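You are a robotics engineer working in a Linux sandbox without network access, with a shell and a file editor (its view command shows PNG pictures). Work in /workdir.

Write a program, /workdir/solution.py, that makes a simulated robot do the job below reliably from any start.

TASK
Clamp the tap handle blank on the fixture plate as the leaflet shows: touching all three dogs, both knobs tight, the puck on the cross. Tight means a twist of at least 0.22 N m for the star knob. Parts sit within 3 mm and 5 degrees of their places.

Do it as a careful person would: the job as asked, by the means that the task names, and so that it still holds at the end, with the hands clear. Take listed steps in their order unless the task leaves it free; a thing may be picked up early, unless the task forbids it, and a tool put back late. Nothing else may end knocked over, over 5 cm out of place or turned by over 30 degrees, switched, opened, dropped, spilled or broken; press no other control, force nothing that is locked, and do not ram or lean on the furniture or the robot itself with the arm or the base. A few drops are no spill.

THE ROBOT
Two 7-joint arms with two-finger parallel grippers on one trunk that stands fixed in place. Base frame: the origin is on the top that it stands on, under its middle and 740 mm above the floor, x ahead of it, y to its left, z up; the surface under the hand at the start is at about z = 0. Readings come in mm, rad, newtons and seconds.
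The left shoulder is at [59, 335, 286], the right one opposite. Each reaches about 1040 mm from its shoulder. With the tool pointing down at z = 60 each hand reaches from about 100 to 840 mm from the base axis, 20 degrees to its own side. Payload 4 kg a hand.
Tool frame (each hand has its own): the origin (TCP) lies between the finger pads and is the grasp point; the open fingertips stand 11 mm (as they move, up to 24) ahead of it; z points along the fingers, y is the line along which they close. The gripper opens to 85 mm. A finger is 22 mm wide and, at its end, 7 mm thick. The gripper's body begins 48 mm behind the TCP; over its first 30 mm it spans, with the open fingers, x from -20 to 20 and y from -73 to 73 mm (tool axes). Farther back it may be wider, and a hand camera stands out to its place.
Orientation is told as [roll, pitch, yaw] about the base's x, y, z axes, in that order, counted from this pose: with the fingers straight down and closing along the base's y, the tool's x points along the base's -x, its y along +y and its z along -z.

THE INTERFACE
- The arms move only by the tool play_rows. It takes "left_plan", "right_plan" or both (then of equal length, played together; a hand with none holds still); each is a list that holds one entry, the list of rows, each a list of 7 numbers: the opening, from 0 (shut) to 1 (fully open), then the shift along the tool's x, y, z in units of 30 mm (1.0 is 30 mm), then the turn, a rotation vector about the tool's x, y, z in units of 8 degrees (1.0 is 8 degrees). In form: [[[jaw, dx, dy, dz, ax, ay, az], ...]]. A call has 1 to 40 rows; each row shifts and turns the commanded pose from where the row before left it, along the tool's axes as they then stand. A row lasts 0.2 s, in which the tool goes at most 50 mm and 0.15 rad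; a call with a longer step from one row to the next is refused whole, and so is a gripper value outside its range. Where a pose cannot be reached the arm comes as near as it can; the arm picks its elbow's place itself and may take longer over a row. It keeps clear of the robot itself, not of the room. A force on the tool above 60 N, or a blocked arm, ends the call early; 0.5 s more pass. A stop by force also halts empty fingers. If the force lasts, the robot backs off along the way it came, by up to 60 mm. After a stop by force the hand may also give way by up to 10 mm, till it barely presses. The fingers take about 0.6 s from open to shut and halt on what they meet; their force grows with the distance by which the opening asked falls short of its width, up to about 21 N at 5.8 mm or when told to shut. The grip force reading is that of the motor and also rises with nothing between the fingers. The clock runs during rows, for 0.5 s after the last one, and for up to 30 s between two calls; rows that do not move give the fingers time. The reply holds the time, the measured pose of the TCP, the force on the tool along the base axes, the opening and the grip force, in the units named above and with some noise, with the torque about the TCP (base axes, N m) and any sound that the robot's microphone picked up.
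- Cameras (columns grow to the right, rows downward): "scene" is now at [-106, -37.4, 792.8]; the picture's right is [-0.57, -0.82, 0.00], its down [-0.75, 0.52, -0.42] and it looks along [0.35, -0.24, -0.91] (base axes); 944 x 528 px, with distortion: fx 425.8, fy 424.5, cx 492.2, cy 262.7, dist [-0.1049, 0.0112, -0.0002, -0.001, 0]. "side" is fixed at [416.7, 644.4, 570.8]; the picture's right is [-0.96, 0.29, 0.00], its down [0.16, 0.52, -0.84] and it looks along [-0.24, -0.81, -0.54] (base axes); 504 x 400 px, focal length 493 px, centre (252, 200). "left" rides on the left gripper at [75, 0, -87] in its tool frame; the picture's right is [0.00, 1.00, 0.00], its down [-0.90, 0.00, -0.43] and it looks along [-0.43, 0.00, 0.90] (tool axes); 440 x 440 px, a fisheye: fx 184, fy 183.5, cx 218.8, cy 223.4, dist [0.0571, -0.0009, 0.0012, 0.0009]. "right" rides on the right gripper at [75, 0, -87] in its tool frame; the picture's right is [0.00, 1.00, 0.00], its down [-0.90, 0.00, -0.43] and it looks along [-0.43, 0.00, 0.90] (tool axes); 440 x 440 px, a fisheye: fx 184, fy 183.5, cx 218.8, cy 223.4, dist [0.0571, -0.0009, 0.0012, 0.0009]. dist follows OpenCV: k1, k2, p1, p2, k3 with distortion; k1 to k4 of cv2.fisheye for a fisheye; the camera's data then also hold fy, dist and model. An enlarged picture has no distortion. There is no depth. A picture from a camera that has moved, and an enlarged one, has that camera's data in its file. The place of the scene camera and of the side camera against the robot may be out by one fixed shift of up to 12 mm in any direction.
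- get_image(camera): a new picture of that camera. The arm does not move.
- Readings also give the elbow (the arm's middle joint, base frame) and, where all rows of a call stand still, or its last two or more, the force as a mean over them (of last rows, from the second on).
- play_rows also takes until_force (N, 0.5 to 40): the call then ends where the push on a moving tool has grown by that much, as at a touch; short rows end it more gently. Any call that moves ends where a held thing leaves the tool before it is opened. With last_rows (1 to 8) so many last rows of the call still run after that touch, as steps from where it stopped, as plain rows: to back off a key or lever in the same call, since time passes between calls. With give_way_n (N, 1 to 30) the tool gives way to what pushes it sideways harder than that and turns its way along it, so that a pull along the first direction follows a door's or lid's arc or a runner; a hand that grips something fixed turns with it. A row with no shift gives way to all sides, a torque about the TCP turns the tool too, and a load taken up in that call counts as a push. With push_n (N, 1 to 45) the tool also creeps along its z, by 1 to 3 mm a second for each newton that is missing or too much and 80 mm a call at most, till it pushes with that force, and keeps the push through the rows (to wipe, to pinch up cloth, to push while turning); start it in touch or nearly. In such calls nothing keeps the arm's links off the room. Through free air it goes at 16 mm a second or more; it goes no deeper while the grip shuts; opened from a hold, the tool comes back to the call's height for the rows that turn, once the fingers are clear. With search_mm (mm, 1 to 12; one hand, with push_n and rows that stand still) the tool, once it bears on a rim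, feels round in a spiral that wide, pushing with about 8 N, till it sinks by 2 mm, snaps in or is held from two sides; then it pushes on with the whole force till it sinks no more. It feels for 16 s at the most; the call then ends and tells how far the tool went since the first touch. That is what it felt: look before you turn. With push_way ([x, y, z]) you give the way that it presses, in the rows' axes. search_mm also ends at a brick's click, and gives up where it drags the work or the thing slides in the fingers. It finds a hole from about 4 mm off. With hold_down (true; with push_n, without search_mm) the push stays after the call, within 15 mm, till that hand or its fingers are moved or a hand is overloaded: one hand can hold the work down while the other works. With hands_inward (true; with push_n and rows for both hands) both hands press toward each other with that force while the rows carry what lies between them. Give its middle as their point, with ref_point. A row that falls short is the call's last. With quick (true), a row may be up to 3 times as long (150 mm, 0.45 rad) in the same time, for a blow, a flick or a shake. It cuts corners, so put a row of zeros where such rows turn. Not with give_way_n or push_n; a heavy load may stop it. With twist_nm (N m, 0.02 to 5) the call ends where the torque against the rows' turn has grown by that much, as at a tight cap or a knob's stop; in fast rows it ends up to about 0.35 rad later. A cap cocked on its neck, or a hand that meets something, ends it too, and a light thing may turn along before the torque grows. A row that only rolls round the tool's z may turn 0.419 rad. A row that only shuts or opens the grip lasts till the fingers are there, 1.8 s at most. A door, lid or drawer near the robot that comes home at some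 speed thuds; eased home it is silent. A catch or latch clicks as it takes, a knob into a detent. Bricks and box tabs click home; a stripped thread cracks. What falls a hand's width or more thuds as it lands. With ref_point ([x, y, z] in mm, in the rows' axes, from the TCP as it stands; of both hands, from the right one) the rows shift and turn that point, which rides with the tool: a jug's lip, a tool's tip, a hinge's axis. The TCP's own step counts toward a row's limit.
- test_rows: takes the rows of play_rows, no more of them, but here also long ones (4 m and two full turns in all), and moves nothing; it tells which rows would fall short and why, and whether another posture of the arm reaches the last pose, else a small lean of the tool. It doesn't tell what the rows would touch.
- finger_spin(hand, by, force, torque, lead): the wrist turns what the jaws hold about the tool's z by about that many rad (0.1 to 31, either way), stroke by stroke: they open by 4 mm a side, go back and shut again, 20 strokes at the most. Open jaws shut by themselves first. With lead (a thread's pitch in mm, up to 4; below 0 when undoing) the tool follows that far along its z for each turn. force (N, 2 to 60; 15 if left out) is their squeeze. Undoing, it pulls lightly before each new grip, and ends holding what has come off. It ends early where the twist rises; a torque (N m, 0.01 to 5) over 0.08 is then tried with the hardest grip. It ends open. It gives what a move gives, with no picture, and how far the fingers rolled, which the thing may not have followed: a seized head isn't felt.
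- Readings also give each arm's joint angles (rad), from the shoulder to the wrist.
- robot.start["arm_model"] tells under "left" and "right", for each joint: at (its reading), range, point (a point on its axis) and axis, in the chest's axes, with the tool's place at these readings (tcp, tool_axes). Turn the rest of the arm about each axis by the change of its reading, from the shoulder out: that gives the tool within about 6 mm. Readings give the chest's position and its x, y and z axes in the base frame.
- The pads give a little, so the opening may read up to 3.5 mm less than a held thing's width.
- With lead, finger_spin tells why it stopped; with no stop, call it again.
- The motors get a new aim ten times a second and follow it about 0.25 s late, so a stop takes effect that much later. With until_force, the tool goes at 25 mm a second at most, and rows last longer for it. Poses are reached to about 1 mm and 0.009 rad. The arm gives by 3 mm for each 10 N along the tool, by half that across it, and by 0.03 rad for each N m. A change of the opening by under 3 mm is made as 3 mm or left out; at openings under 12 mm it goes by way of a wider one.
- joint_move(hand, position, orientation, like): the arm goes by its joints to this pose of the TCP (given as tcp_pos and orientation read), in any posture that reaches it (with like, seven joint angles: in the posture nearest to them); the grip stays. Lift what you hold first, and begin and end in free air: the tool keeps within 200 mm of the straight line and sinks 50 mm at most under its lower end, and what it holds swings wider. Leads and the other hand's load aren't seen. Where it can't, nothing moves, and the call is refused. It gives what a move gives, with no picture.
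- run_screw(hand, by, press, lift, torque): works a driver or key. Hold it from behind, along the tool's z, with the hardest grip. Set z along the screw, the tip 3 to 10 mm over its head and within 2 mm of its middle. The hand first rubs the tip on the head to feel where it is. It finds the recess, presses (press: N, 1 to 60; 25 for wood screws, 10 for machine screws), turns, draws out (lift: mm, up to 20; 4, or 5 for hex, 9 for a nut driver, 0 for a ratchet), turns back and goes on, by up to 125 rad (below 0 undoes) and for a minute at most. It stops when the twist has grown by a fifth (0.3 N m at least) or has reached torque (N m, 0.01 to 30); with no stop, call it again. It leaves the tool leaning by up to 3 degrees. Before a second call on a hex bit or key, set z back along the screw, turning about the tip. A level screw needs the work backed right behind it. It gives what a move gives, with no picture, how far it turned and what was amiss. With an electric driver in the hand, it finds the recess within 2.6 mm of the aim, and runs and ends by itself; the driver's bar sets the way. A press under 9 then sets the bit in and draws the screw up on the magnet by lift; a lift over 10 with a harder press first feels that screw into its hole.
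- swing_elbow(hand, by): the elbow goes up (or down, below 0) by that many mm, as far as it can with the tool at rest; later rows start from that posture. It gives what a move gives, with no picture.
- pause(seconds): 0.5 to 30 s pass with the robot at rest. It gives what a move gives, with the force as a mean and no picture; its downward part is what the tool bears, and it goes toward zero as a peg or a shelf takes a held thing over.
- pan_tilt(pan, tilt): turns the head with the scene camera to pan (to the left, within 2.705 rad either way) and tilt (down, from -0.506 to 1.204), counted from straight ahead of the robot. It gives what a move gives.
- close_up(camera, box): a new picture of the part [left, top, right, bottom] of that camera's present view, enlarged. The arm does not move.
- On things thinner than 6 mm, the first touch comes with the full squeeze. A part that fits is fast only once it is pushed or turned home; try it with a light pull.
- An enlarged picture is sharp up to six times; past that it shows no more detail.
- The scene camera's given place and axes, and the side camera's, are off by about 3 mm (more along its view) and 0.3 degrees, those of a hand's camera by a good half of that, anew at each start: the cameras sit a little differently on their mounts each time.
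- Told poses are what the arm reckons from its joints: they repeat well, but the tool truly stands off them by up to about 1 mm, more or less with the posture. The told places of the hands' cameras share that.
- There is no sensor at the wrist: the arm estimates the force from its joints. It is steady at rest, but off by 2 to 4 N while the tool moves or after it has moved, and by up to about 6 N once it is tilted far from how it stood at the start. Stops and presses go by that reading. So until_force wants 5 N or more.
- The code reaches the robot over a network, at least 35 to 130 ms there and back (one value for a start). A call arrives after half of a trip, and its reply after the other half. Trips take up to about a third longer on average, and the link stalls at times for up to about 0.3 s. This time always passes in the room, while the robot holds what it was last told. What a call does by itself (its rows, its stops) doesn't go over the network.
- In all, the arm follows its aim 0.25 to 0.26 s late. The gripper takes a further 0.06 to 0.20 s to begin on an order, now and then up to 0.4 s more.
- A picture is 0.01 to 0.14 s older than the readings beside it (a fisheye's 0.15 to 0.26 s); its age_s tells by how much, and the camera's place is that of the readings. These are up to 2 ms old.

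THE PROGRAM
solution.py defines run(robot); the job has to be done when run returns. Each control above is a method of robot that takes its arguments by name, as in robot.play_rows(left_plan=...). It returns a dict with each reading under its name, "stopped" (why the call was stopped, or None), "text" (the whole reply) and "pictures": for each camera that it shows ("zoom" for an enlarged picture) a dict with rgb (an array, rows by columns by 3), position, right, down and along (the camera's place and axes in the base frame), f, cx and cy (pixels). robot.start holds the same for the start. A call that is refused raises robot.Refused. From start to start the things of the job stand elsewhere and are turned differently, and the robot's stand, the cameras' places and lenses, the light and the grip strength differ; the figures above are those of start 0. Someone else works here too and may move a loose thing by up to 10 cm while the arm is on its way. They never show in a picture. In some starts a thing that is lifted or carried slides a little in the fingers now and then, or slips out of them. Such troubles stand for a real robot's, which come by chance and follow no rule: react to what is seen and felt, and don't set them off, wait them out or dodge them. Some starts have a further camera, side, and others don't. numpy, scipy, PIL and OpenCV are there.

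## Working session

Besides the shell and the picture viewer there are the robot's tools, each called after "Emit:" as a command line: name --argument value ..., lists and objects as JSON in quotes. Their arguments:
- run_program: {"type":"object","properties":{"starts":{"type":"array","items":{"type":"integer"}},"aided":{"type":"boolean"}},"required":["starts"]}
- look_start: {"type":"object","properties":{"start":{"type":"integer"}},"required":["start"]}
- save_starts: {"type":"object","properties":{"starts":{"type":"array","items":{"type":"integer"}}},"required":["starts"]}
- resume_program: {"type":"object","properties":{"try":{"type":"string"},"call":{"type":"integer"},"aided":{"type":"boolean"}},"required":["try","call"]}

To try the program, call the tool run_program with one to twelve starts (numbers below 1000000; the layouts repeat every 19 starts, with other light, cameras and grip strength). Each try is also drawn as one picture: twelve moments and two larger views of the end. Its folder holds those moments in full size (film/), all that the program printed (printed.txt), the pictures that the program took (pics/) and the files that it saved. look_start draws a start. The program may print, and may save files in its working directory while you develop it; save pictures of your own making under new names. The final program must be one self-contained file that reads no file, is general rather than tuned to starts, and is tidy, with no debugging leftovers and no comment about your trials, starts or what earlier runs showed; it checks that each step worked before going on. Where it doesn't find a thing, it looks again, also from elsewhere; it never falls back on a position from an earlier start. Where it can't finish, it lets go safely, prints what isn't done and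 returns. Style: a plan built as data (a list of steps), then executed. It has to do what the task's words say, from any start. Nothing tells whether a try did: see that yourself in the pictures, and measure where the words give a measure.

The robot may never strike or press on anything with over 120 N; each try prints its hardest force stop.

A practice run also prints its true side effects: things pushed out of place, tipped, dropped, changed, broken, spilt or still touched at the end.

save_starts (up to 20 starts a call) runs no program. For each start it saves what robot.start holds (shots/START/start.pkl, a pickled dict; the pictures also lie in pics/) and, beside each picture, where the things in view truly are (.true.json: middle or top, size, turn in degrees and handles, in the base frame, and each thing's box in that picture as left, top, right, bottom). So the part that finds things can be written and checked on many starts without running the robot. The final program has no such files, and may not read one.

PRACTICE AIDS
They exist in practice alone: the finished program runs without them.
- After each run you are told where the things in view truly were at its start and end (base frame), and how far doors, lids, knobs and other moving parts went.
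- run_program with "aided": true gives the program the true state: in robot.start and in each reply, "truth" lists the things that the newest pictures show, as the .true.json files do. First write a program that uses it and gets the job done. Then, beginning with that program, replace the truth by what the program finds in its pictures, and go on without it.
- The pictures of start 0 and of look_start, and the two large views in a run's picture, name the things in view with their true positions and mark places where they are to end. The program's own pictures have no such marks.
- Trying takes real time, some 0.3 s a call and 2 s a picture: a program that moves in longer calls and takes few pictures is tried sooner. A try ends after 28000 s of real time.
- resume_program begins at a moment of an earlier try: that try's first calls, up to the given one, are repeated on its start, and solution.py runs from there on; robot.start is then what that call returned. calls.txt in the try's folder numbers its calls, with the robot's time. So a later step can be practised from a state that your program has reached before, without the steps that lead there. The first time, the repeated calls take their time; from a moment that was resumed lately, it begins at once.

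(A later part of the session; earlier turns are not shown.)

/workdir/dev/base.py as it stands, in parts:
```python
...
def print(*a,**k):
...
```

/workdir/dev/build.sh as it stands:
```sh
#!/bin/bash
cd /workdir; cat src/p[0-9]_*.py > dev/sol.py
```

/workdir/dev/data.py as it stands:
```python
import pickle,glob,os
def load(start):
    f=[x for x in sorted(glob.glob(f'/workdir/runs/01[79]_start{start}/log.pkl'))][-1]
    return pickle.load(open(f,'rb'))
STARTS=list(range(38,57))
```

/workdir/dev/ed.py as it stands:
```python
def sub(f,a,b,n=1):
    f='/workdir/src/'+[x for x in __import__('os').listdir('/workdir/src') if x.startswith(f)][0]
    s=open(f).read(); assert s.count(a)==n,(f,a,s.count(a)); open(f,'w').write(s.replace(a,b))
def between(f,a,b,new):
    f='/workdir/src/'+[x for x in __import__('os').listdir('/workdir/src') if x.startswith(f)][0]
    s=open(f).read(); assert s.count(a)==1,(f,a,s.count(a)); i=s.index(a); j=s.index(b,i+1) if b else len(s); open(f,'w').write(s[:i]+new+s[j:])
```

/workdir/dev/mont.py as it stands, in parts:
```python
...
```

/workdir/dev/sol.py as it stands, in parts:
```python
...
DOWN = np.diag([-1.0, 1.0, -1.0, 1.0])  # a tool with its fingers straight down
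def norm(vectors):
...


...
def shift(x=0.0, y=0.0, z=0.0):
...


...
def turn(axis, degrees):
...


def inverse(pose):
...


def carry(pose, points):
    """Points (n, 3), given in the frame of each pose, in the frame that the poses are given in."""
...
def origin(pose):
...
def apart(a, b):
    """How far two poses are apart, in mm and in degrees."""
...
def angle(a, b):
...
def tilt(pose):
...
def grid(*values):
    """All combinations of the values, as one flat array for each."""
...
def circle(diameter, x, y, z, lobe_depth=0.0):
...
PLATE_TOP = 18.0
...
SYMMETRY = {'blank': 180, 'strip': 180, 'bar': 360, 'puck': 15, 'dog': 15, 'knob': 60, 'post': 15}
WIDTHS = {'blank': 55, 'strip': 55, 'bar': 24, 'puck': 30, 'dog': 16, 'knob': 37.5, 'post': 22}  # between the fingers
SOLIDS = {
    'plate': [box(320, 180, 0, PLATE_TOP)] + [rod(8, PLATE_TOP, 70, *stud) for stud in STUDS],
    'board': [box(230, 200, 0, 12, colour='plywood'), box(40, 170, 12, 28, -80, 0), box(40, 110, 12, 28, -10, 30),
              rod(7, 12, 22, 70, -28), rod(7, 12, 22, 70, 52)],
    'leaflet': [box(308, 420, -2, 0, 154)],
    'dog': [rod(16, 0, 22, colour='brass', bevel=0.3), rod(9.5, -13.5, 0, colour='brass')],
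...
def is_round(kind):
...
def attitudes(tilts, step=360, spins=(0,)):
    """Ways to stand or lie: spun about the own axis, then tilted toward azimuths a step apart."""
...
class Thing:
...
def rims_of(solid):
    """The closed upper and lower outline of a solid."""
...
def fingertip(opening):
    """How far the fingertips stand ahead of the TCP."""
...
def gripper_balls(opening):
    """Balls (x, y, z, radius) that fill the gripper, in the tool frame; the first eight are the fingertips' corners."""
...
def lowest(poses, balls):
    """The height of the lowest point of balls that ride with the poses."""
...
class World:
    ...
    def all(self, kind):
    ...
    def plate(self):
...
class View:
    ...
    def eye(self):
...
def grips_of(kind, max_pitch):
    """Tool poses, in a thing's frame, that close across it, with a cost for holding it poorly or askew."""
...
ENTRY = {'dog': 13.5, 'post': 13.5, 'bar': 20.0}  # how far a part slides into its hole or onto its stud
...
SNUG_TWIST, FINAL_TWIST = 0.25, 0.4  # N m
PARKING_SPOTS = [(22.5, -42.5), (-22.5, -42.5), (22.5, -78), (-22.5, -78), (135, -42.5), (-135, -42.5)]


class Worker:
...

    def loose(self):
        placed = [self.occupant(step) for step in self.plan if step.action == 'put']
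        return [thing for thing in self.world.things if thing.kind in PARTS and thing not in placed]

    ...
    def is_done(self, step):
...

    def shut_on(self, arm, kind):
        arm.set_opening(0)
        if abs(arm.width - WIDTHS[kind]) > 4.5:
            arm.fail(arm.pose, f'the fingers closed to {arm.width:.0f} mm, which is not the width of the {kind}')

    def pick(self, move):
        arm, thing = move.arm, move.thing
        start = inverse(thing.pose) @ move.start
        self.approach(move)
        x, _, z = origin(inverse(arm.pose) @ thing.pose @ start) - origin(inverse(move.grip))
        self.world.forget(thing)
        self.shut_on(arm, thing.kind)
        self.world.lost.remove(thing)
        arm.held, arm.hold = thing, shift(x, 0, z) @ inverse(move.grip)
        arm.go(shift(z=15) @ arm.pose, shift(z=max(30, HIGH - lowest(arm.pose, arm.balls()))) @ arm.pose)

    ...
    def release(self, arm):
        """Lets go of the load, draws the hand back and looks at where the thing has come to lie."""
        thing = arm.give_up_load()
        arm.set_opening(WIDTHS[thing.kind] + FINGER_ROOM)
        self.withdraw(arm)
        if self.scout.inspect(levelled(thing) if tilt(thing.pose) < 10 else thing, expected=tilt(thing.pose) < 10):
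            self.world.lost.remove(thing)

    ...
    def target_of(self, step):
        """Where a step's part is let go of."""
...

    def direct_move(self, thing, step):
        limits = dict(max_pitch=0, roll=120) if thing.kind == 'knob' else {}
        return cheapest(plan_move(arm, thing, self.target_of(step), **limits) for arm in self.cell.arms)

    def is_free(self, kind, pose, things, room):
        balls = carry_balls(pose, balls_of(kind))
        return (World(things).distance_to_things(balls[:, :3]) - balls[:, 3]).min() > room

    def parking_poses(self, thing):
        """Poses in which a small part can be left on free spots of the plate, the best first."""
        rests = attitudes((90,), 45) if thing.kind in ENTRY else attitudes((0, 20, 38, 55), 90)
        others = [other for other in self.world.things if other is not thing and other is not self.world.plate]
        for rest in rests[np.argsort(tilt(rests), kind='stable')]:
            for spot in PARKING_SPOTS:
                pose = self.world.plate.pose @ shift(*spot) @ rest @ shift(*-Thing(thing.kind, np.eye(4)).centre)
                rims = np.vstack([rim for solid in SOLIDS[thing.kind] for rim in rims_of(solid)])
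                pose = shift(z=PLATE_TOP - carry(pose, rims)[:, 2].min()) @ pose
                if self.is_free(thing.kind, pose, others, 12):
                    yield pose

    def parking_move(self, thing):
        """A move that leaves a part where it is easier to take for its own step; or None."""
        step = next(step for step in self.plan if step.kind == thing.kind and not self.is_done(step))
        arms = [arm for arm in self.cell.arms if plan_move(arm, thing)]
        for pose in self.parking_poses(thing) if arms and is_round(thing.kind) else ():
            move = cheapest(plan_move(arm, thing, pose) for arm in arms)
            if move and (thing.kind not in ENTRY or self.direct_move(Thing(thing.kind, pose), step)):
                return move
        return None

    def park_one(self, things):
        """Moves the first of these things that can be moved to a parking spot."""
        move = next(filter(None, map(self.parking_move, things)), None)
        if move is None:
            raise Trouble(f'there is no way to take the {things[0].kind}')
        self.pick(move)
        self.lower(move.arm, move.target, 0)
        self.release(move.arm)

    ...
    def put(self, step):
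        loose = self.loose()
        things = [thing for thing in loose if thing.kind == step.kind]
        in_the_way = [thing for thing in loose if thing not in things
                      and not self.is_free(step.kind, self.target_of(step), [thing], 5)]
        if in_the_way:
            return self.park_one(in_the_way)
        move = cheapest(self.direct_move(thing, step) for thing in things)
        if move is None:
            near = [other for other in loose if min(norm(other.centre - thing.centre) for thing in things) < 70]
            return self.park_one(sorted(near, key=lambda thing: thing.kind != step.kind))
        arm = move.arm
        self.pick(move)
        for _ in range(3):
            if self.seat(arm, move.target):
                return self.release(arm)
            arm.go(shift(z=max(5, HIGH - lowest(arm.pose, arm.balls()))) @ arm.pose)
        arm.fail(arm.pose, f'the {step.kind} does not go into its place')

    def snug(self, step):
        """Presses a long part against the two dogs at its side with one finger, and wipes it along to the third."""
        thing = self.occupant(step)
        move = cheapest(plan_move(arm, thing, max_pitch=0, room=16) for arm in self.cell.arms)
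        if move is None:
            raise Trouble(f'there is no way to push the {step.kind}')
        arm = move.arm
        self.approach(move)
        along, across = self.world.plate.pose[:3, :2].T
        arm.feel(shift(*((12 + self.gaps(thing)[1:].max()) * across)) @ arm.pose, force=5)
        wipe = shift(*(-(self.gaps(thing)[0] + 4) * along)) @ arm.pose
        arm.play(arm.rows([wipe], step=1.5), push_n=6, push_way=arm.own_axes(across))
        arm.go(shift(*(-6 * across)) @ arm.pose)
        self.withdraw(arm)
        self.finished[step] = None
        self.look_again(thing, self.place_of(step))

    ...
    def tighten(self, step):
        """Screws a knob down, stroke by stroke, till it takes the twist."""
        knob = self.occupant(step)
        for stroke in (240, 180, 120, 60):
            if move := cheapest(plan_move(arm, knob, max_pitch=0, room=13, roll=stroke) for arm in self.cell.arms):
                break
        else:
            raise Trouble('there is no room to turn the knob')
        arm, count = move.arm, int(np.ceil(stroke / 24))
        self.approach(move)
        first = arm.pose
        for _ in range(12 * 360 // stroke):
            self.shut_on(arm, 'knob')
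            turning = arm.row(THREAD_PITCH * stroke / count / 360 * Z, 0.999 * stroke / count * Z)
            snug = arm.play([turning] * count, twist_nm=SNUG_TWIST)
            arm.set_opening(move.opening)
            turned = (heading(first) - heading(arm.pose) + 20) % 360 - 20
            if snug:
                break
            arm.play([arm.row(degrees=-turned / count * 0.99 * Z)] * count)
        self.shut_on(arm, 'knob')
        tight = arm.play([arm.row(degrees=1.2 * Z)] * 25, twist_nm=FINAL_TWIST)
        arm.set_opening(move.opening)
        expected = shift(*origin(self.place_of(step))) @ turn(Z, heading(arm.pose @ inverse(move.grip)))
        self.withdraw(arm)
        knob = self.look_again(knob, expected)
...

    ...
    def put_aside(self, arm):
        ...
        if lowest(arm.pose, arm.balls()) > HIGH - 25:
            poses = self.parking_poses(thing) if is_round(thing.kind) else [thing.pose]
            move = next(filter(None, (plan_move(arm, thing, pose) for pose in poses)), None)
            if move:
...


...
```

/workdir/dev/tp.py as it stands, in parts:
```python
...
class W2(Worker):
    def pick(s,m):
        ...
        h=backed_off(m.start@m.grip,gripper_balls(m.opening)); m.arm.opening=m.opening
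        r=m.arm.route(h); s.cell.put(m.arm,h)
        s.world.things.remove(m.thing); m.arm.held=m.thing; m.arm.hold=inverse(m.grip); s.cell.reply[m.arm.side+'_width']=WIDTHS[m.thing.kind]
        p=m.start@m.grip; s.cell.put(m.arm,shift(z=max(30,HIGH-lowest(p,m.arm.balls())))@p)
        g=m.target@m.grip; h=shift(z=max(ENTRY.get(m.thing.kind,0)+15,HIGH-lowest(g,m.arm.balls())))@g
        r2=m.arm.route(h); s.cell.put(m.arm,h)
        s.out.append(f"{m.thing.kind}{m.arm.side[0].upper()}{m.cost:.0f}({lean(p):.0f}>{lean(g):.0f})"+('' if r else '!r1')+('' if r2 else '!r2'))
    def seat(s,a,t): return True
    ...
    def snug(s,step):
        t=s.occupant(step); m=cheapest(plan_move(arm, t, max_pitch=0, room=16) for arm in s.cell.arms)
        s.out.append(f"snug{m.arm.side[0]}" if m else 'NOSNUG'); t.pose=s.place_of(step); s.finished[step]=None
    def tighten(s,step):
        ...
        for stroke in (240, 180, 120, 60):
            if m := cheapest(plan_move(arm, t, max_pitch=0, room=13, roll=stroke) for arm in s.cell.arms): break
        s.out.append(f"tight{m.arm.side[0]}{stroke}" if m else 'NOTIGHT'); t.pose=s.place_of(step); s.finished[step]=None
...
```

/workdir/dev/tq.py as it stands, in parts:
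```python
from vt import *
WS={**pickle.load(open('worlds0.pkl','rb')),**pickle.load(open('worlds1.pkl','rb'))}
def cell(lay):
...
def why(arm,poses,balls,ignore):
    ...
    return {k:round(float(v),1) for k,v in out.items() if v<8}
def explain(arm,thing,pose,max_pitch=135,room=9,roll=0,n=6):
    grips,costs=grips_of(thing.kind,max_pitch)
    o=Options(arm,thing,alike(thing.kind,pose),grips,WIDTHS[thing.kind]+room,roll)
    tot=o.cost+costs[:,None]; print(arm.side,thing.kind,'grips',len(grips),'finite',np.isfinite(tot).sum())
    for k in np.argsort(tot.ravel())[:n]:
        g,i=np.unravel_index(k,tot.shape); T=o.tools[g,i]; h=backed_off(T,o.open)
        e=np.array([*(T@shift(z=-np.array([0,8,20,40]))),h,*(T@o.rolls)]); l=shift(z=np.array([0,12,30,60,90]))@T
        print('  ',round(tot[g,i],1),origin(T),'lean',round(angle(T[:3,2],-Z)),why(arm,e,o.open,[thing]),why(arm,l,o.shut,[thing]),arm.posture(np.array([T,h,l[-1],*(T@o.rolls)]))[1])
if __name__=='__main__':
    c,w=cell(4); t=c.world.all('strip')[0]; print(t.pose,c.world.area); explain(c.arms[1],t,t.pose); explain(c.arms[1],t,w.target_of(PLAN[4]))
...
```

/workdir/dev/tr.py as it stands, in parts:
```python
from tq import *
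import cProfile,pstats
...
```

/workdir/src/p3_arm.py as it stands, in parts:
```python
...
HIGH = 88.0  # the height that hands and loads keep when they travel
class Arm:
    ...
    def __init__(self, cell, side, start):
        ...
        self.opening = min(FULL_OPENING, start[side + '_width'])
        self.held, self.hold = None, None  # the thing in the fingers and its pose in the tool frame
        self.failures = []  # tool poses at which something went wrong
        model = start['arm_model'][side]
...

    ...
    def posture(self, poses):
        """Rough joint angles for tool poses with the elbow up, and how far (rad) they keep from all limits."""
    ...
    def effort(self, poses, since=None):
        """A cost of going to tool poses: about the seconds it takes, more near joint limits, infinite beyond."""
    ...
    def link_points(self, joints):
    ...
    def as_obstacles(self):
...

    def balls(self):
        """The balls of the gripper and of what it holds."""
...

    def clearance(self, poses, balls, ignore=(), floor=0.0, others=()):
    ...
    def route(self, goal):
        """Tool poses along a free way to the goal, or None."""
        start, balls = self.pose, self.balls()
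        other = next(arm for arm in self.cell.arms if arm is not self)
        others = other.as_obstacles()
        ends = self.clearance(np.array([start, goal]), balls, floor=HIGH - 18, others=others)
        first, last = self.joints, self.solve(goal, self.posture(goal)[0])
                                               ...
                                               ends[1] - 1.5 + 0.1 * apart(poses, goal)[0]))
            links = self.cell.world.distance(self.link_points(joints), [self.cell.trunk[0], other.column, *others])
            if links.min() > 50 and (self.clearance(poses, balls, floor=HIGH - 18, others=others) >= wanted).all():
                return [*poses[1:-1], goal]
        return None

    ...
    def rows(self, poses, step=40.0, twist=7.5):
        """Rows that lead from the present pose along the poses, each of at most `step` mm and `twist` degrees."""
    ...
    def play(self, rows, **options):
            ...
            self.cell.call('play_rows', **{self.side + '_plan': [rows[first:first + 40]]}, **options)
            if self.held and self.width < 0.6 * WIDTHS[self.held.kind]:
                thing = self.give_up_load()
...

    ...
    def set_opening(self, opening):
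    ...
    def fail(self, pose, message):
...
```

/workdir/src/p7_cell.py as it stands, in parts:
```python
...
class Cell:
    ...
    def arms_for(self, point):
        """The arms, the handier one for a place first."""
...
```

View /workdir/pics/hard.png

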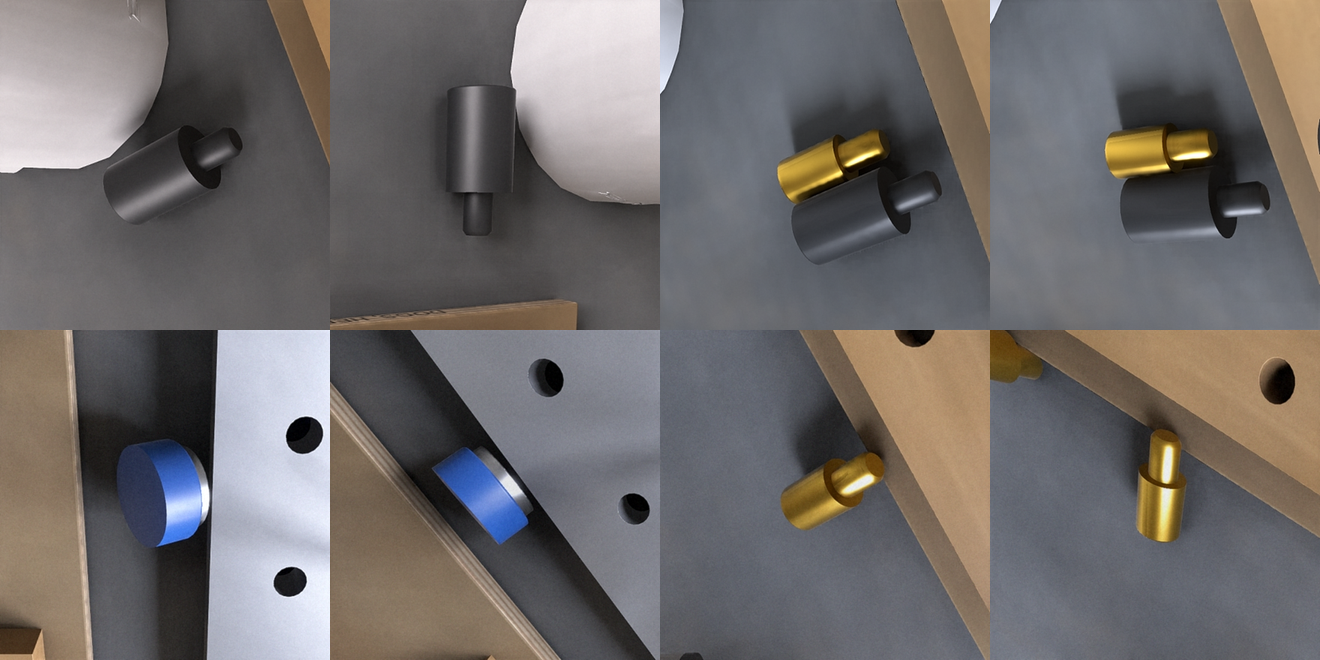

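```bash
cd /workdir/dev; cat > ../src/p6_grips.py <<'EOF'
# ---------------------------------------------------------------- choosing how to hold a thing

FINGER_ROOM = 9.0  # how much wider than a thing the fingers are opened


@dataclass
class Grips:
    """Ways to hold a kind of thing at one width: tool poses in its frame, with a cost for holding it poorly."""
    width: float
    tools: np.ndarray
    costs: np.ndarray


def rate_grips(width, centre, spots, axes, aside, depth):
    """Grips with the tips `depth` past the centre, and which of the spots around the centre their pads bear on."""
    tip = fingertip(width)
    tools = shift(*centre) @ axes @ DOWN @ shift(-aside, 0, depth - tip)
    local = carry(inverse(tools), centre + spots)
    on_pad = (np.abs(local[..., 0]) < 11) & (local[..., 2] < tip)
    contact = on_pad.sum(1) / on_pad.sum(1).max()
    lever = norm(on_pad @ spots) / np.maximum(on_pad.sum(1), 1)
    return tools, np.where(contact > 0.3, 5 * (1 - contact) ** 2 + lever / 6 + np.abs(aside) / 12, np.inf), on_pad


@functools.cache
def grips_across(kind, max_pitch=135):
    """Grips that close across a thing, pitched from its own upright by up to max_pitch."""
    solid, width = SOLIDS[kind][0], WIDTHS[kind]
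    if solid.round:
        pitch, aside, depth, flip = grid(range(-135, 136, 15), range(-9, 10, 3), np.arange(-4.5, 16, 2.5), [0])
        lines = [-8.3, 8.3] if solid.lobe_depth else [0]
    else:
        pitch, aside, depth, flip = grid(range(-40, 41, 8), [0], np.arange(-6, 11, 1.0), range(0, SYMMETRY[kind], 180))
        lines = range(-10, 11, 2)
    half_height = (solid.high - solid.low) / 2
    x, z = grid(lines, np.arange(0.5 - half_height, half_height))
    tools, costs, on_pad = rate_grips(width, Thing(kind, np.eye(4)).centre, np.c_[x, 0 * x, z],
                                      turn(Y, pitch) @ turn(Z, flip), aside, depth)
    usable = np.isfinite(costs) & (np.abs(pitch) <= max_pitch)
    if solid.lobe_depth:
        usable &= on_pad.reshape(len(tools), 2, -1).sum(2).min(1) >= 3
    if not solid.round:
        usable &= lowest(tools, gripper_balls(width)) > 1.5
    return Grips(width, tools[usable], (costs + np.abs(pitch) / 60)[usable])


@functools.cache
def grips_endwise(kind):
    """Grips that close on the two ends of a round thing."""
    low, high = min(solid.low for solid in SOLIDS[kind]), max(solid.high for solid in SOLIDS[kind])
    aside, depth, flip = grid(range(-9, 10, 3), np.arange(2, 11, 2.0), [0, 180])
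    tools, costs, _ = rate_grips(high - low, (low + high) / 2 * Z, circle(7, 0, 0, 0), turn(X, 90.0) @ turn(Z, flip),
                                 aside, depth)
    return Grips(high - low, tools[np.isfinite(costs)], costs[np.isfinite(costs)] + 3)


def alike(kind, pose):
    """The poses of a thing that can't be told from the given one; for a round thing one has a level y."""
    if SYMMETRY[kind] < 60 and tilt(pose) > 1:
        pose = pose @ turn(Z, np.degrees(np.arctan2(pose[2, 1], pose[2, 0])))
    return pose @ turn(Z, np.arange(0, 360, SYMMETRY[kind]))


def backed_off(tools, balls):
    """The poses from which hands come in along their fingers."""
    return tools @ shift(z=-np.maximum(65, (HIGH - lowest(tools, balls)) / np.maximum(-tools[..., 2, 2], 0.4)))


def cost_of_room(room):
    return np.where(room > 1.5, 0.2 * np.maximum(0, 6 - room) ** 2, np.inf)


class Options:
    """What it costs to have the hand at a thing, for each grip (rows) and each of its like poses (columns)."""

    def __init__(self, arm, thing, pose, grips, opening, roll):
        self.arm, self.thing, self.poses = arm, thing, alike(thing.kind, pose)
        self.open, self.shut = gripper_balls(opening), gripper_balls(grips.width)
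        self.rolls = turn(Z, np.arange(30, roll + 1, 30.0))
        self.tools = self.poses @ grips.tools[:, None]
        lean = angle(self.tools[..., :3, 2], -Z)
        usable = (lean < 63) & (lowest(self.tools, self.shut[:8]) > 1.5)
        self.plain, self.cost = np.full((2, *lean.shape), np.inf)
        self.checked = np.zeros(lean.shape, bool)
        if usable.any():
            self.plain[usable] = (lean[usable] / 25) ** 2 + 0.3 * arm.effort(self.tools[usable])
        for failure in arm.failures:
            distance, degrees = apart(self.tools, failure)
            self.plain += 4 * (distance < 120) * (degrees < 25)
        usable = np.isfinite(self.plain)
        if usable.any():
            self.cost[usable] = self.plain[usable] + cost_of_room(arm.clearance(self.tools[usable], self.shut[:8], [thing]))

    def check(self, rows):
        """Brings the cost of the best option of each of these grips up to date with the whole way in and out."""
        columns = self.cost[rows].argmin(1)
        fresh = ~self.checked[rows, columns]
        if not fresh.any():
            return
        index = rows[fresh], columns[fresh]
        tools = self.tools[index][:, None]
        hover, rolled = backed_off(tools, self.open), tools @ self.rolls
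        empty = np.concatenate([tools @ shift(z=-np.array([0, 8, 20, 40])), rolled], 1)
        loaded = shift(z=np.array([0, 15, 40, 90])) @ tools
        room = np.min([self.arm.clearance(empty, self.open, [self.thing]).min(1),
                       self.arm.clearance(loaded, self.shut, [self.thing]).min(1),
                       self.arm.clearance(hover, self.open, [self.thing]).min(1) - 4], 0)
        joints, reach = self.arm.posture(np.concatenate([tools, hover, loaded[:, -1:], rolled], 1))
        free = (reach.min(1) > 0.04) & (self.arm.link_clearance(joints[:, :3]).min(1) > 5)
        self.cost[index] = np.where(free, self.plain[index] + cost_of_room(room), np.inf)
        self.checked[index] = True

    def sure_cost(self):
        return np.where(self.checked, self.cost, np.inf)


@dataclass
class Move:
    """A way for an arm to take a thing and to set it at a target."""
    cost: float
    arm: Arm
    thing: Thing
    width: float
    opening: float
    grip: np.ndarray  # the tool's pose in the thing's frame
    start: np.ndarray  # the thing's pose now, as this grip counts it
    target: np.ndarray


def plan_move(arm, thing, grips, target=None, room=FINGER_ROOM, roll=0):
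    """The cheapest free way to hold a thing where it is and at the target, where the hand can then roll; or None."""
    poses = [pose for pose in (None if thing is arm.held else thing.pose, target) if pose is not None]
    ends = [Options(arm, thing, pose, grips, grips.width + room, roll * (pose is poses[-1])) for pose in poses]
    for _ in range(40):
        hoped = grips.costs + sum(end.cost.min(1) for end in ends)
        sure = grips.costs + sum(end.sure_cost().min(1) for end in ends)
        if sure.min() <= hoped.min() + 0.4:
            break
        for end in ends:
            end.check(np.argsort(hoped)[:min(30, np.isfinite(hoped).sum())])
    row = sure.argmin()
    if np.isinf(sure[row]):
        return None
    start, target = (end.poses[end.sure_cost()[row].argmin()] for end in (ends[0], ends[-1]))
    return Move(sure[row], arm, thing, grips.width, grips.width + room, grips.tools[row], start, target)


def cheapest(moves, good_enough=5.0):
    """The first good move, else the cheapest; or None."""
    best = None
    for move in filter(None, moves):
        best = move if best is None or move.cost < best.cost else best
        if best.cost < good_enough:
            break
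    return best


EOF
python - <<'EOF'
from ed import *
sub('p3','''        self.held, self.hold = None, None  # the thing in the fingers and its pose in the tool frame
''','''        self.held, self.hold, self.held_width = None, None, 0  # the load, its pose in the tool frame and its width
''')
sub('p3','self.width < 0.6 * WIDTHS[self.held.kind]','self.width < 0.6 * self.held_width')
sub('p3','''    def balls(self):''','''    def link_clearance(self, joints, others=()):
        body = [part for part in self.cell.trunk if part is not self.column]
        return self.cell.world.distance(self.link_points(joints), [*body, *others]).min(-1) - 50

    def balls(self):''')
between('p3','            links = self.cell.world.distance(self.link_points(joints), [self','                return [*poses','''            if self.link_clearance(joints, others).min() > 0 \\
                    and (self.clearance(poses, balls, floor=HIGH - 18, others=others) >= wanted).all():
''')
sub('p3','''        other = next(arm for arm in self.cell.arms if arm is not self)
        others = other.as_obstacles()
''','''        others = next(arm for arm in self.cell.arms if arm is not self).as_obstacles()
''')
sub('p8','''    def shut_on(self, arm, kind):
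        arm.set_opening(0)
        if abs(arm.width - WIDTHS[kind]) > 4.5:
            arm.fail(arm.pose, f'the fingers closed to {arm.width:.0f} mm, which is not the width of the {kind}')
''','''    def shut_on(self, move):
        arm = move.arm
        arm.set_opening(0)
        if abs(arm.width - move.width) > 4.5:
            arm.fail(arm.pose, f'the fingers closed to {arm.width:.0f} mm, which is not the width of the {move.thing.kind}')
''')
sub('p8',"self.shut_on(arm, thing.kind)","self.shut_on(move)")
sub('p8',"self.shut_on(arm, 'knob')","self.shut_on(move)",2)
sub('p8',"arm.held, arm.hold = thing, shift(x, 0, z) @ inverse(move.grip)","arm.held, arm.hold, arm.held_width = thing, shift(x, 0, z) @ inverse(move.grip), move.width")
sub('p8',"arm.set_opening(WIDTHS[thing.kind] + FINGER_ROOM)","arm.set_opening(arm.held_width + FINGER_ROOM)")
between('p8','    def direct_move','    def is_free','''    def direct_move(self, thing, step):
        """A move that brings a part straight to its place; a knob is held upright, so that it can be turned."""
        grips, roll = (grips_across('knob', 0), 120) if thing.kind == 'knob' else (grips_across(thing.kind), 0)
        target = self.target_of(step)
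        arms = self.cell.arms_for((thing.centre + origin(target)) / 2)
        return cheapest(plan_move(arm, thing, grips, target, roll=roll) for arm in arms)

''')
between('p8','    def parking_poses','    def park_one','''    def parking_poses(self, thing):
        """Poses in which a part can be left on free spots of the plate, the best first."""
        others = [other for other in self.world.things if other is not thing and other is not self.world.plate]
        rims = np.vstack([rim for solid in SOLIDS[thing.kind] for rim in rims_of(solid)])
        for rest in PARKING_RESTS.get(thing.kind, ()):
            rest = rest @ shift(*-Thing(thing.kind, np.eye(4)).centre)
            rest = shift(z=PLATE_TOP - carry(rest, rims)[:, 2].min()) @ rest
            poses = (self.world.plate.pose @ shift(*spot) @ rest for spot in PARKING_SPOTS)
            yield from itertools.islice((pose for pose in poses if self.is_free(thing.kind, pose, others, 12)), 2)

    def parking_move(self, thing):
        """A move that leaves a part where it is easier to take for its own step; or None."""
        step = self.open_places(thing.kind)[0]
        families = [grips_across(thing.kind)] + ([grips_endwise(thing.kind)] if is_round(thing.kind) else [])
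        takes = sorted(((move.cost, arm, grips) for arm in self.cell.arms for grips in families
                        if (move := plan_move(arm, thing, grips))), key=lambda take: take[0])
        fallback = None
        for pose in self.parking_poses(thing) if takes else ():
            onward = self.direct_move(Thing(thing.kind, pose), step) if tilt(pose) < 1 or thing.kind in ENTRY else True
            if onward or fallback is None:
                move = cheapest((plan_move(arm, thing, grips, pose) for _, arm, grips in takes), takes[0][0] + 5)
                if move and onward:
                    return move
                fallback = fallback or move
        return fallback

''')
sub('p8','''    def loose(self):''','''    def open_places(self, kind):
        return [step for step in self.plan if (step.action, step.kind) == ('put', kind) and not self.is_done(step)]

    def loose(self):''')
sub('p8','''PARKING_SPOTS = [(22.5, -42.5), (-22.5, -42.5), (22.5, -78), (-22.5, -78), (135, -42.5), (-135, -42.5)]
''','''PARKING_SPOTS = [(22.5, -42.5), (-22.5, -42.5), (0, -55), (22.5, -76), (-22.5, -76), (135, -42.5), (-135, -42.5)]
PARKING_RESTS = {  # pegs are laid down; a puck or knob that is let go of at a slant falls upright
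    'dog': attitudes((90,), 45), 'post': attitudes((90,), 45), 'bar': turn(Z, np.array([0, 180, 90, 270.0])),
    'puck': attitudes((0, 20, 38, 55), 90), 'knob': attitudes((0, 20, 38, 55), 90),
}
''')
sub('p8','''        move = cheapest(self.direct_move(thing, step) for thing in things)
        if move is None:''','''        move = self.choose(things, step)
        if move is None:''')
sub('p8','''    def park_one(''','''    def choose(self, things, step):
        """The move for a step; of the last two parts of a kind it leaves one that can be brought to the other place."""
        moves = (self.direct_move(thing, step) for thing in sorted(things, key=lambda thing: round(tilt(thing.pose) / 20)))
        if len(things) == 2 and step.kind in ('bar', 'knob'):
            moves = list(moves)
            for move in filter(None, moves):
                other = things[things[0] is move.thing]
                move.cost += 10 * (self.direct_move(other, self.open_places(step.kind)[1]) is None)
        return cheapest(moves)

    def park_one(''')
sub('p8',"cheapest(plan_move(arm, thing, max_pitch=0, room=16) for arm in self.cell.arms)","cheapest(plan_move(arm, thing, grips_across(step.kind, 0), room=16) for arm in self.cell.arms_for(thing.centre))")
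sub('p8',"            if move := cheapest(plan_move(arm, knob, max_pitch=0, room=13, roll=stroke) for arm in self.cell.arms):","            if move := cheapest(plan_move(arm, knob, grips_across('knob', 0), room=13, roll=stroke)\n                                for arm in self.cell.arms_for(knob.centre)):")
sub('p8','''            poses = self.parking_poses(thing) if is_round(thing.kind) else [thing.pose]
            move = next(filter(None, (plan_move(arm, thing, pose) for pose in poses)), None)''','''            grips = Grips(arm.held_width, inverse(arm.hold)[None], np.zeros(1))
            poses = itertools.chain(self.parking_poses(thing), [thing.pose])
            move = next(filter(None, (plan_move(arm, thing, grips, pose) for pose in poses)), None)''')
EOF
sed -i 's/plan_move(arm, t, max_pitch=0, room=16) for arm in s.cell.arms)/plan_move(arm, t, grips_across(t.kind,0), room=16) for arm in s.cell.arms_for(t.centre))/; s/plan_move(arm, t, max_pitch=0, room=13, roll=stroke) for arm in s.cell.arms)/plan_move(arm, t, grips_across(t.kind,0), room=13, roll=stroke) for arm in s.cell.arms_for(t.centre))/; s/=WIDTHS\[m.thing.kind\]/=m.width/; s/({lean(p):.0f}>{lean(g):.0f})"/({lean(p):.0f}>{lean(g):.0f})"+("E" if m.width!=WIDTHS[m.thing.kind] else "")/' tp.py; ./build.sh
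(timeout 400 python tp.py 0 > o0.txt 2>&1 & timeout 400 python tp.py 1 > o1.txt 2>&1; wait; cat o0.txt o1.txt | cut -c1-420)
```

```text
Traceback (most recent call last):
  File "/workdir/dev/tp.py", line 39, in <module>
    try: getattr(w,u[0].action)(u[0])
         ~~~~~~~~~~~~~~~~~~~~~~^^^^^^
  File "/workdir/dev/sol.py", line 1574, in put
    move = self.choose(things, step)
  File "/workdir/dev/sol.py", line 1550, in choose
    return cheapest(moves)
  File "/workdir/dev/sol.py", line 1121, in cheapest
    for move in filter(None, moves):
                ~~~~~~^^^^^^^^^^^^^
  File "/workdir/dev/sol.py", line 1544, in <genexpr>
    moves = (self.direct_move(thing, step) for thing in sorted(things, key=lambda thing: round(tilt(thing.pose) / 20)))
             ~~~~~~~~~~~~~~~~^^^^^^^^^^^^^
  File "/workdir/dev/sol.py", line 1509, in direct_move
    arms = self.cell.arms_for((thing.centre + origin(target)) / 2)
           ^^^^^^^^^^^^^^^^^^
AttributeError: 'FakeCell' object has no attribute 'arms_for'
Traceback (most recent call last):
  File "/workdir/dev/tp.py", line 39, in <module>
    try: getattr(w,u[0].action)(u[0])
         ~~~~~~~~~~~~~~~~~~~~~~^^^^^^
  File "/workdir/dev/sol.py", line 1574, in put
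    move = self.choose(things, step)
  File "/workdir/dev/sol.py", line 1550, in choose
    return cheapest(moves)
  File "/workdir/dev/sol.py", line 1121, in cheapest
    for move in filter(None, moves):
                ~~~~~~^^^^^^^^^^^^^
  File "/workdir/dev/sol.py", line 1544, in <genexpr>
    moves = (self.direct_move(thing, step) for thing in sorted(things, key=lambda thing: round(tilt(thing.pose) / 20)))
             ~~~~~~~~~~~~~~~~^^^^^^^^^^^^^
  File "/workdir/dev/sol.py", line 1509, in direct_move
    arms = self.cell.arms_for((thing.centre + origin(target)) / 2)
           ^^^^^^^^^^^^^^^^^^
AttributeError: 'FakeCell' object has no attribute 'arms_for'
```

```bash
cd /workdir/dev; echo "    arms_for=Cell.arms_for" >> vt.py; tail -8 vt.py; wc -l ../src/*
(timeout 400 python tp.py 0 > o0.txt 2>&1 & timeout 400 python tp.py 1 > o1.txt 2>&1; wait; cat o0.txt o1.txt | cut -c1-420)
```

```text
        s.reply=dict(start); s.world=World(); s.arms=[Arm(s,k,start) for k in("left","right")]
        s.trunk=[Thing("mast",np.eye(4))]+[a.column for a in s.arms]
        for a in s.arms: s.put(a,a.rest)
    def put(s,a,pose):
        s.reply[a.side+'_joint angles']=a.solve(pose,a.posture(pose)[0]); s.reply[a.side+'_tcp_pos']=origin(pose)
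        s.reply[a.side+'_orientation']=Rotation.from_matrix((pose@DOWN)[:3,:3]).as_euler('xyz')

    arms_for=Cell.arms_for
   96 ../src/p1_geometry.py
  227 ../src/p2_shapes.py
  218 ../src/p3_arm.py
   46 ../src/p4_camera.py
  383 ../src/p5_vision.py
  157 ../src/p6_grips.py
  197 ../src/p7_cell.py
  348 ../src/p8_work.py
   44 ../src/p9_plan.py
 1716 total
0 dogR4(15>15) dogR3(15>15) dogL5(15>15) stripR7(8>8) snugl blankR4(8>8) snugl postR3(0>0) postR17(45>45) barR14(0>0) PARK:barR10(16>16) barL4(0>0) knobL2(0>0) knobL1(0>0) tightr240 tightl240 puckL3(0>0) 3.3
2 dogL5(15>15) dogL3(15>15) dogL3(0>0) stripR6(8>8) snugr blankR3(8>8) snugr postR3(15>15) TROUBLE there is no way to take the post 1.3
4 dogL3(0>0) dogL3(0>0) dogL1(0>0) stripR6(8>8) snugr blankR3(8>8) snugr postR3(0>0) postR9(35>30) barR4(16>16) barR4(8>8) knobR3(0>0) knobL3(0>0) tightl240 tightl240 puckR6(0>0) 2.9
6 dogL4(15>15) dogL4(15>15) dogL1(0>0) stripR6(8>8) snugl blankR3(16>16) snugr postR3(15>15) postL4(15>15) barR5(16>16) barR8(16>16)!r1 knobR1(0>0) knobL2(0>0) tightl240 tightl240 puckL4(0>0) 2.9
8 dogL4(15>15) dogR4(15>15) PARK:dogR5(1>15) dogL17(30>60) stripR8(8>8) snugl blankR3(16>16) snugl postR6(13>30) PARK:postR4(5>15) postL15(30>60) barL1(0>0) barL1(0>0) knobL3(0>0) knobL1(0>0) tightl240 tightl240 puckL6(18>30) 6.6
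10 dogL4(15>15) dogL3(15>15) dogL3(15>15) stripR6(8>8) snugl blankR3(16>16) snugr postR2(0>0) PARK:postR5(15>15)E postL15(45>45) barR14(8>8) PARK:barR10(16>16) barR4(8>8) knobR1(0>0) knobR1(0>0) tightr240 tightr240 puckR3(0>0) 5.3
12 dogR3(0>0) dogR2(0>0) dogR3(15>15) stripR5(8>8) snugr blankR2(8>8) snugr postR2(0>0) PARK:postR3(0>15) postL17(30>60) barR4(8>8) barR3(0>0) knobL3(0>0) knobL2(0>0) tightl240 tightl240 puckL7(17>30) 5.1
14 dogR4(0>0) dogR10(5>45) PARK:dogR9(15>0)E dogL19(30>60) stripR7(8>8) snugr blankR3(16>16) snugr PARK:postL4(0>0) postR17(30>60) PARK:postR4(0>15) postL16(30>60) barL2(0>0) barL2(0>0) knobL2(0>0) knobL2(0>0) tightl240 tightl240 puckL6(38>0) 9.0
16 dogR4(15>15) dogR3(15>15) dogR3(15>15) stripR7(8>8) snugl blankR4(16>16) snugl postR3(15>15) postL4(15>15) barR4(8>8) barR7(24>24) knobR2(0>0) knobL3(6>0) tightl240 tightl120 puckR6(11>30) 2.8
18 dogR3(0>0) dogR2(0>0) PARK:dogL9(15>15) dogL16(45>45) stripR6(8>8) snugr blankR3(8>8) snugr postR3(0>0) postR4(15>15) barR5(16>16) barR3(8>8) knobR2(0>0) knobR2(0>0) tightr240 tightr240 PARK:puckR7(34>35) puckR4(15>15) 11.9
1 dogR4(0>0) dogR2(0>0) dogR3(15>15) stripR6(8>8) snugr blankR3(8>8) snugr PARK:postR10(15>21) postL15(45>45) postR17(29>60) barR3(8>8) barR6(16>16) knobR1(0>0) knobL3(0>0) tightl240 tightl240 puckL4(16>15) 7.0
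3 dogL3(0>0) dogL3(15>15) PARK:dogR7(0>15) dogL20(30>60) stripR6(8>8) snugr blankR3(8>8) snugr postR3(0>0) postR5(15>15) barR4(16>16) barR4(8>8) knobR13(0>0) PARK:knobL9(26>30) knobL1(0>0) tightl240 tightl240 puckL4(19>15) 3.5
5 dogL4(0>0) dogR4(0>0) PARK:dogR6(3>15) dogL16(45>45) stripR6(8>8) snugr blankR3(16>16) snugr postR3(15>15) PARK:postL6(18>0) postL14(45>45) barR3(8>8) barR5(16>16) knobR1(0>0) knobL3(0>0) tightl240 tightl240 puckL4(0>0) 7.1
7 dogR4(15>15) dogR3(15>15) dogR4(15>15) stripR7(8>8) snugl blankR4(16>16) snugl postR18(47>45) PARK:postL12(30>15) postL19(45>45)!r1 barR4(16>16) barR8(24>24) knobR2(0>0) knobL3(0>0) tightl240 tightl120 puckL7(15>15) 6.3
9 dogR5(0>0) dogR3(15>15)!r1 dogR1(0>0) stripR6(0>0) snugr blankR3(8>8) snugr postR3(15>15) postR3(15>15) barR4(8>8) barR2(8>8) knobL4(0>0) knobL2(0>0) tightl240 tightl240 puckL10(21>45) 2.6
11 dogL4(0>0) dogR4(0>0) dogR9(19>30) stripR6(8>8) snugr blankR3(8>8) snugr postR3(15>15) PARK:postL8(17>0) postL14(45>45) barR5(16>16) barR4(8>8) knobR11(0>0) PARK:knobR6(26>30) knobL2(0>0) tightl240 tightl240 puckL3(0>0) 6.7
13 dogR4(0>0) dogR3(0>0) dogR3(15>15) stripR6(8>8) snugl blankR3(8>8) snugr postR4(15>15) postR6(12>30) barR4(8>8) barR4(16>16)!r1 knobR1(0>0) knobL2(0>0) tightl240 tightl240 puckL3(0>0) 2.6
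15 dogL4(15>15) dogL3(15>15) dogR4(15>15) stripR7(8>8) snugl blankR4(16>16) snugl postR3(15>15) PARK:postL8(15>15) postL19(45>45)!r1 barR4(8>8) barR7(24>24) knobR4(0>0) knobL3(0>0) tightr240 tightl120 puckL4(0>0) 5.1
17 dogL4(15>15) dogL3(15>15) dogL11(41>30) stripR6(8>8) snugl blankR3(8>8) snugr postL4(15>15) PARK:postR5(0>15) postL13(45>45) barR3(8>8) barR6(16>16) knobR1(0>0) knobL4(0>0) tightl240 tightl240 puckR7(0>0) 6.0
```

```bash
cd /workdir/dev; python - <<'EOF'
s=open('tq.py').read()
s=s.replace("def explain(arm,thing,pose,max_pitch=135,room=9,roll=0,n=6):\n    grips,costs=grips_of(thing.kind,max_pitch)\n    o=Options(arm,thing,alike(thing.kind,pose),grips,WIDTHS[thing.kind]+room,roll)","def explain(arm,thing,pose,G,room=9,roll=0,n=6,skip=1):\n    grips,costs=G.tools,G.costs\n    o=Options(arm,thing,pose,G,G.width+room,roll)")
s=s.replace("np.argsort(tot.ravel())[:n]","np.argsort(tot.ravel())[:n*skip:skip]").replace("arm.posture(np.array([T,h,l[-1],*(T@o.rolls)]))[1])","arm.posture(np.array([T,h,l[-1],*(T@o.rolls)]))[1],arm.link_clearance(arm.posture(np.array([T,h,l[-1]]))[0]),T[:3,2])")
s=s[:s.index("if __name__")]
open('tq.py','w').write(s)
s=open('tp.py').read()
s=s.replace("r=m.arm.route(h); s.cell.put","r=m.arm.route(h)\n        if not r: print('R1',origin(m.arm.pose),m.arm.joints,origin(h),m.arm.posture(h)[0],why(m.arm,np.array([h]),m.arm.balls(),[]),m.arm.link_clearance(m.arm.posture(h)[0]),m.arm.link_clearance(m.arm.joints),m.arm.clearance(np.array([m.arm.pose,h]),m.arm.balls(),floor=70))\n        s.cell.put").replace("from vt import *","from tq import *")
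open('tp.py','w').write(s)
EOF
python - <<'EOF'
from tq import *
c,w=cell(2); t=[t for t in c.world.all('post') if tilt(t.pose)>50][0]; print(c.world.area)
explain(c.arms[1],t,t.pose,grips_endwise('post'),n=14,skip=8)
EOF
(timeout 400 python tp.py 0 > o0.txt 2>&1 & timeout 400 python tp.py 1 > o1.txt 2>&1; wait; cat o0.txt o1.txt | grep R1\  )
```

```text
(array([ -34.41, -674.06]), array([542.04, 404.93]))
right post grips 70 finite 23
   5.2 [ 88.92 261.23  29.64] lean 15 {'limits': -7.6, 'column': -66.8} {'limits': 6.0, 'column': -66.7} [0.48 0.23 0.4 ] [-66.47  13.98  20.  ] [-0.02 -0.26 -0.97]
   6.2 [ 88.74 258.33  30.42] lean 15 {'limits': -4.5, 'column': -66.8} {'limits': 6.7, 'column': -66.8} [0.5  0.26 0.42] [-65.69  13.98  20.  ] [-0.02 -0.26 -0.97]
   7.7 [ 88.31 251.74  28.47] lean 15 {'limits': 6.4, 'column': -39.4} {'limits': 4.8, 'column': -39.4} [0.16 0.31 0.37] [20. 20. 20.] [ 0.01  0.26 -0.97]
   inf [ 87.99 249.25   5.56] lean 75 {'limits': -25.8, 'board': -4.9, 'mast': -45.0, 'column': -92.1} {'limits': -25.8, 'board': -1.6, 'mast': -43.8, 'column': -0.9} [-1.36 -0.42 -1.36] [ -38.99 -118.95    6.63] [ 0.06  0.96 -0.26]
   inf [ 88.43 256.8   -2.  ] lean 165 {'limits': -1398.9, 'column': 3.9} {'limits': -347.4, 'board': -8.6, 'column': -32.0} [-1.38 -1.38 -1.38] [-249.3  -400.11 -202.84] [-0.01 -0.26  0.97]
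   inf [ 89.81 276.91  12.99] lean 45 {'limits': -58.1, 'column': -63.9} {'limits': -48.5, 'column': -66.6} [-0.35 -0.36 -0.36] [-67.86 -66.58 -67.61] [-0.05 -0.71 -0.71]
   inf [ 88.41 253.89  22.95] lean 75 {'limits': -55.3, 'plate': -0.5, 'board': 2.8, 'mast': -44.6, 'column': -83.0} {'limits': -55.3, 'board': 2.8, 'mast': -43.4, 'column': -5.5} [-1.36 -1.24 -1.36] [-43.63 -67.76  13.26] [ 0.06  0.96 -0.26]
   inf [ 87.93 246.18  25.02] lean 75 {'limits': -6.3, 'mast': -45.1, 'column': -51.5} {'limits': -6.3, 'mast': -43.9, 'column': 2.2} [-1.36 -0.87 -1.36] [-35.92 -70.44  13.43] [ 0.06  0.96 -0.26]
   inf [ 89.64 276.22  -5.07] lean 165 {'limits': -1409.4, 'column': -11.0} {'limits': -350.5, 'board': -8.7, 'column': -40.4} [-1.38 -1.38 -1.38] [-242.85 -397.54 -196.46] [-0.01 -0.26  0.97]
   inf [ 89.48 269.84  31.37] lean 45 {'limits': -47.0, 'column': -69.9} {'limits': -41.4, 'column': -69.9} [-0.35 -0.36 -0.38] [-67.56 -66.72 -64.73] [-0.05 -0.71 -0.71]
   inf [ 87.52 241.54   7.63] lean 75 {'limits': -70.7, 'plate': -0.7, 'board': -4.2, 'mast': -45.5, 'column': -88.7} {'limits': -70.7, 'plate': 2.9, 'board': -0.5, 'mast': -44.3, 'column': 6.9} [-1.36 -0.67 -1.36] [-31.27   4.53  10.58] [ 0.06  0.96 -0.26]
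   inf [ 88.48 258.35  -7.8 ] lean 165 {'limits': -1418.7, 'column': 4.0} {'limits': -353.2, 'board': -8.1, 'column': -23.7} [-1.38 -1.38 -1.38] [-251.36 -401.14 -205.46] [-0.01 -0.26  0.97]
   inf [ 90.11 281.14  17.23] lean 45 {'limits': -82.0, 'column': -63.5} {'limits': -54.6, 'column': -66.4} [-0.35 -0.36 -0.36] [-67.74 -66.58 -67.6 ] [-0.05 -0.71 -0.71]
   inf [ 88.05 248.11  24.5 ] lean 75 {'limits': -6.8, 'mast': -45.0, 'column': -50.8} {'limits': -6.8, 'mast': -43.8, 'column': 0.3} [-1.36 -0.87 -1.36] [-37.85 -69.7   13.38] [ 0.06  0.96 -0.26]
R1 [221.54 -54.03 140.37] [ 0.86  0.41  0.    2.   -0.23  0.95 -0.59] [ 392.97 -406.16  113.17] [-0.19  0.54  0.    1.87  0.04  1.    0.1 ] {'limits': 5.9} 20.0 20.0 [24.    5.89]
R1 [ 154.52 -221.35  114.37] [ 1.54  0.76 -0.    1.4   0.31  0.99 -1.72] [ 260.6  -221.32  112.2 ] [ 0.92  1.22 -0.    0.68 -0.61  1.75 -0.87] {} 20.0 14.531229916765568 [12.56 18.  ]
R1 [155.92   5.5  115.12] [ 1.29  0.39  0.    2.11 -0.    0.65 -2.  ] [240.96 350.08 120.55] [ 1.42  1.13 -0.    0.59  0.26  1.4  -1.52] {} 20.0 20.0 [21.42 20.97]
R1 [ 257.05 -109.97  141.92] [ 0.74  0.3   0.    2.14 -0.13  0.81 -0.64] [ 389.49 -443.24  113.17] [-0.27  0.55  0.    1.86  0.09  1.    0.21] {} 20.0 20.0 [24.    9.05]
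R1 [ 158.8  -222.93  113.28] [ 1.53  0.77 -0.    1.4   0.31  0.99 -1.71] [ 261.48 -223.    112.2 ] [ 0.92  1.22 -0.    0.66 -0.61  1.76 -0.88] {} 20.0 17.3658483698095 [12.69 18.  ]
```

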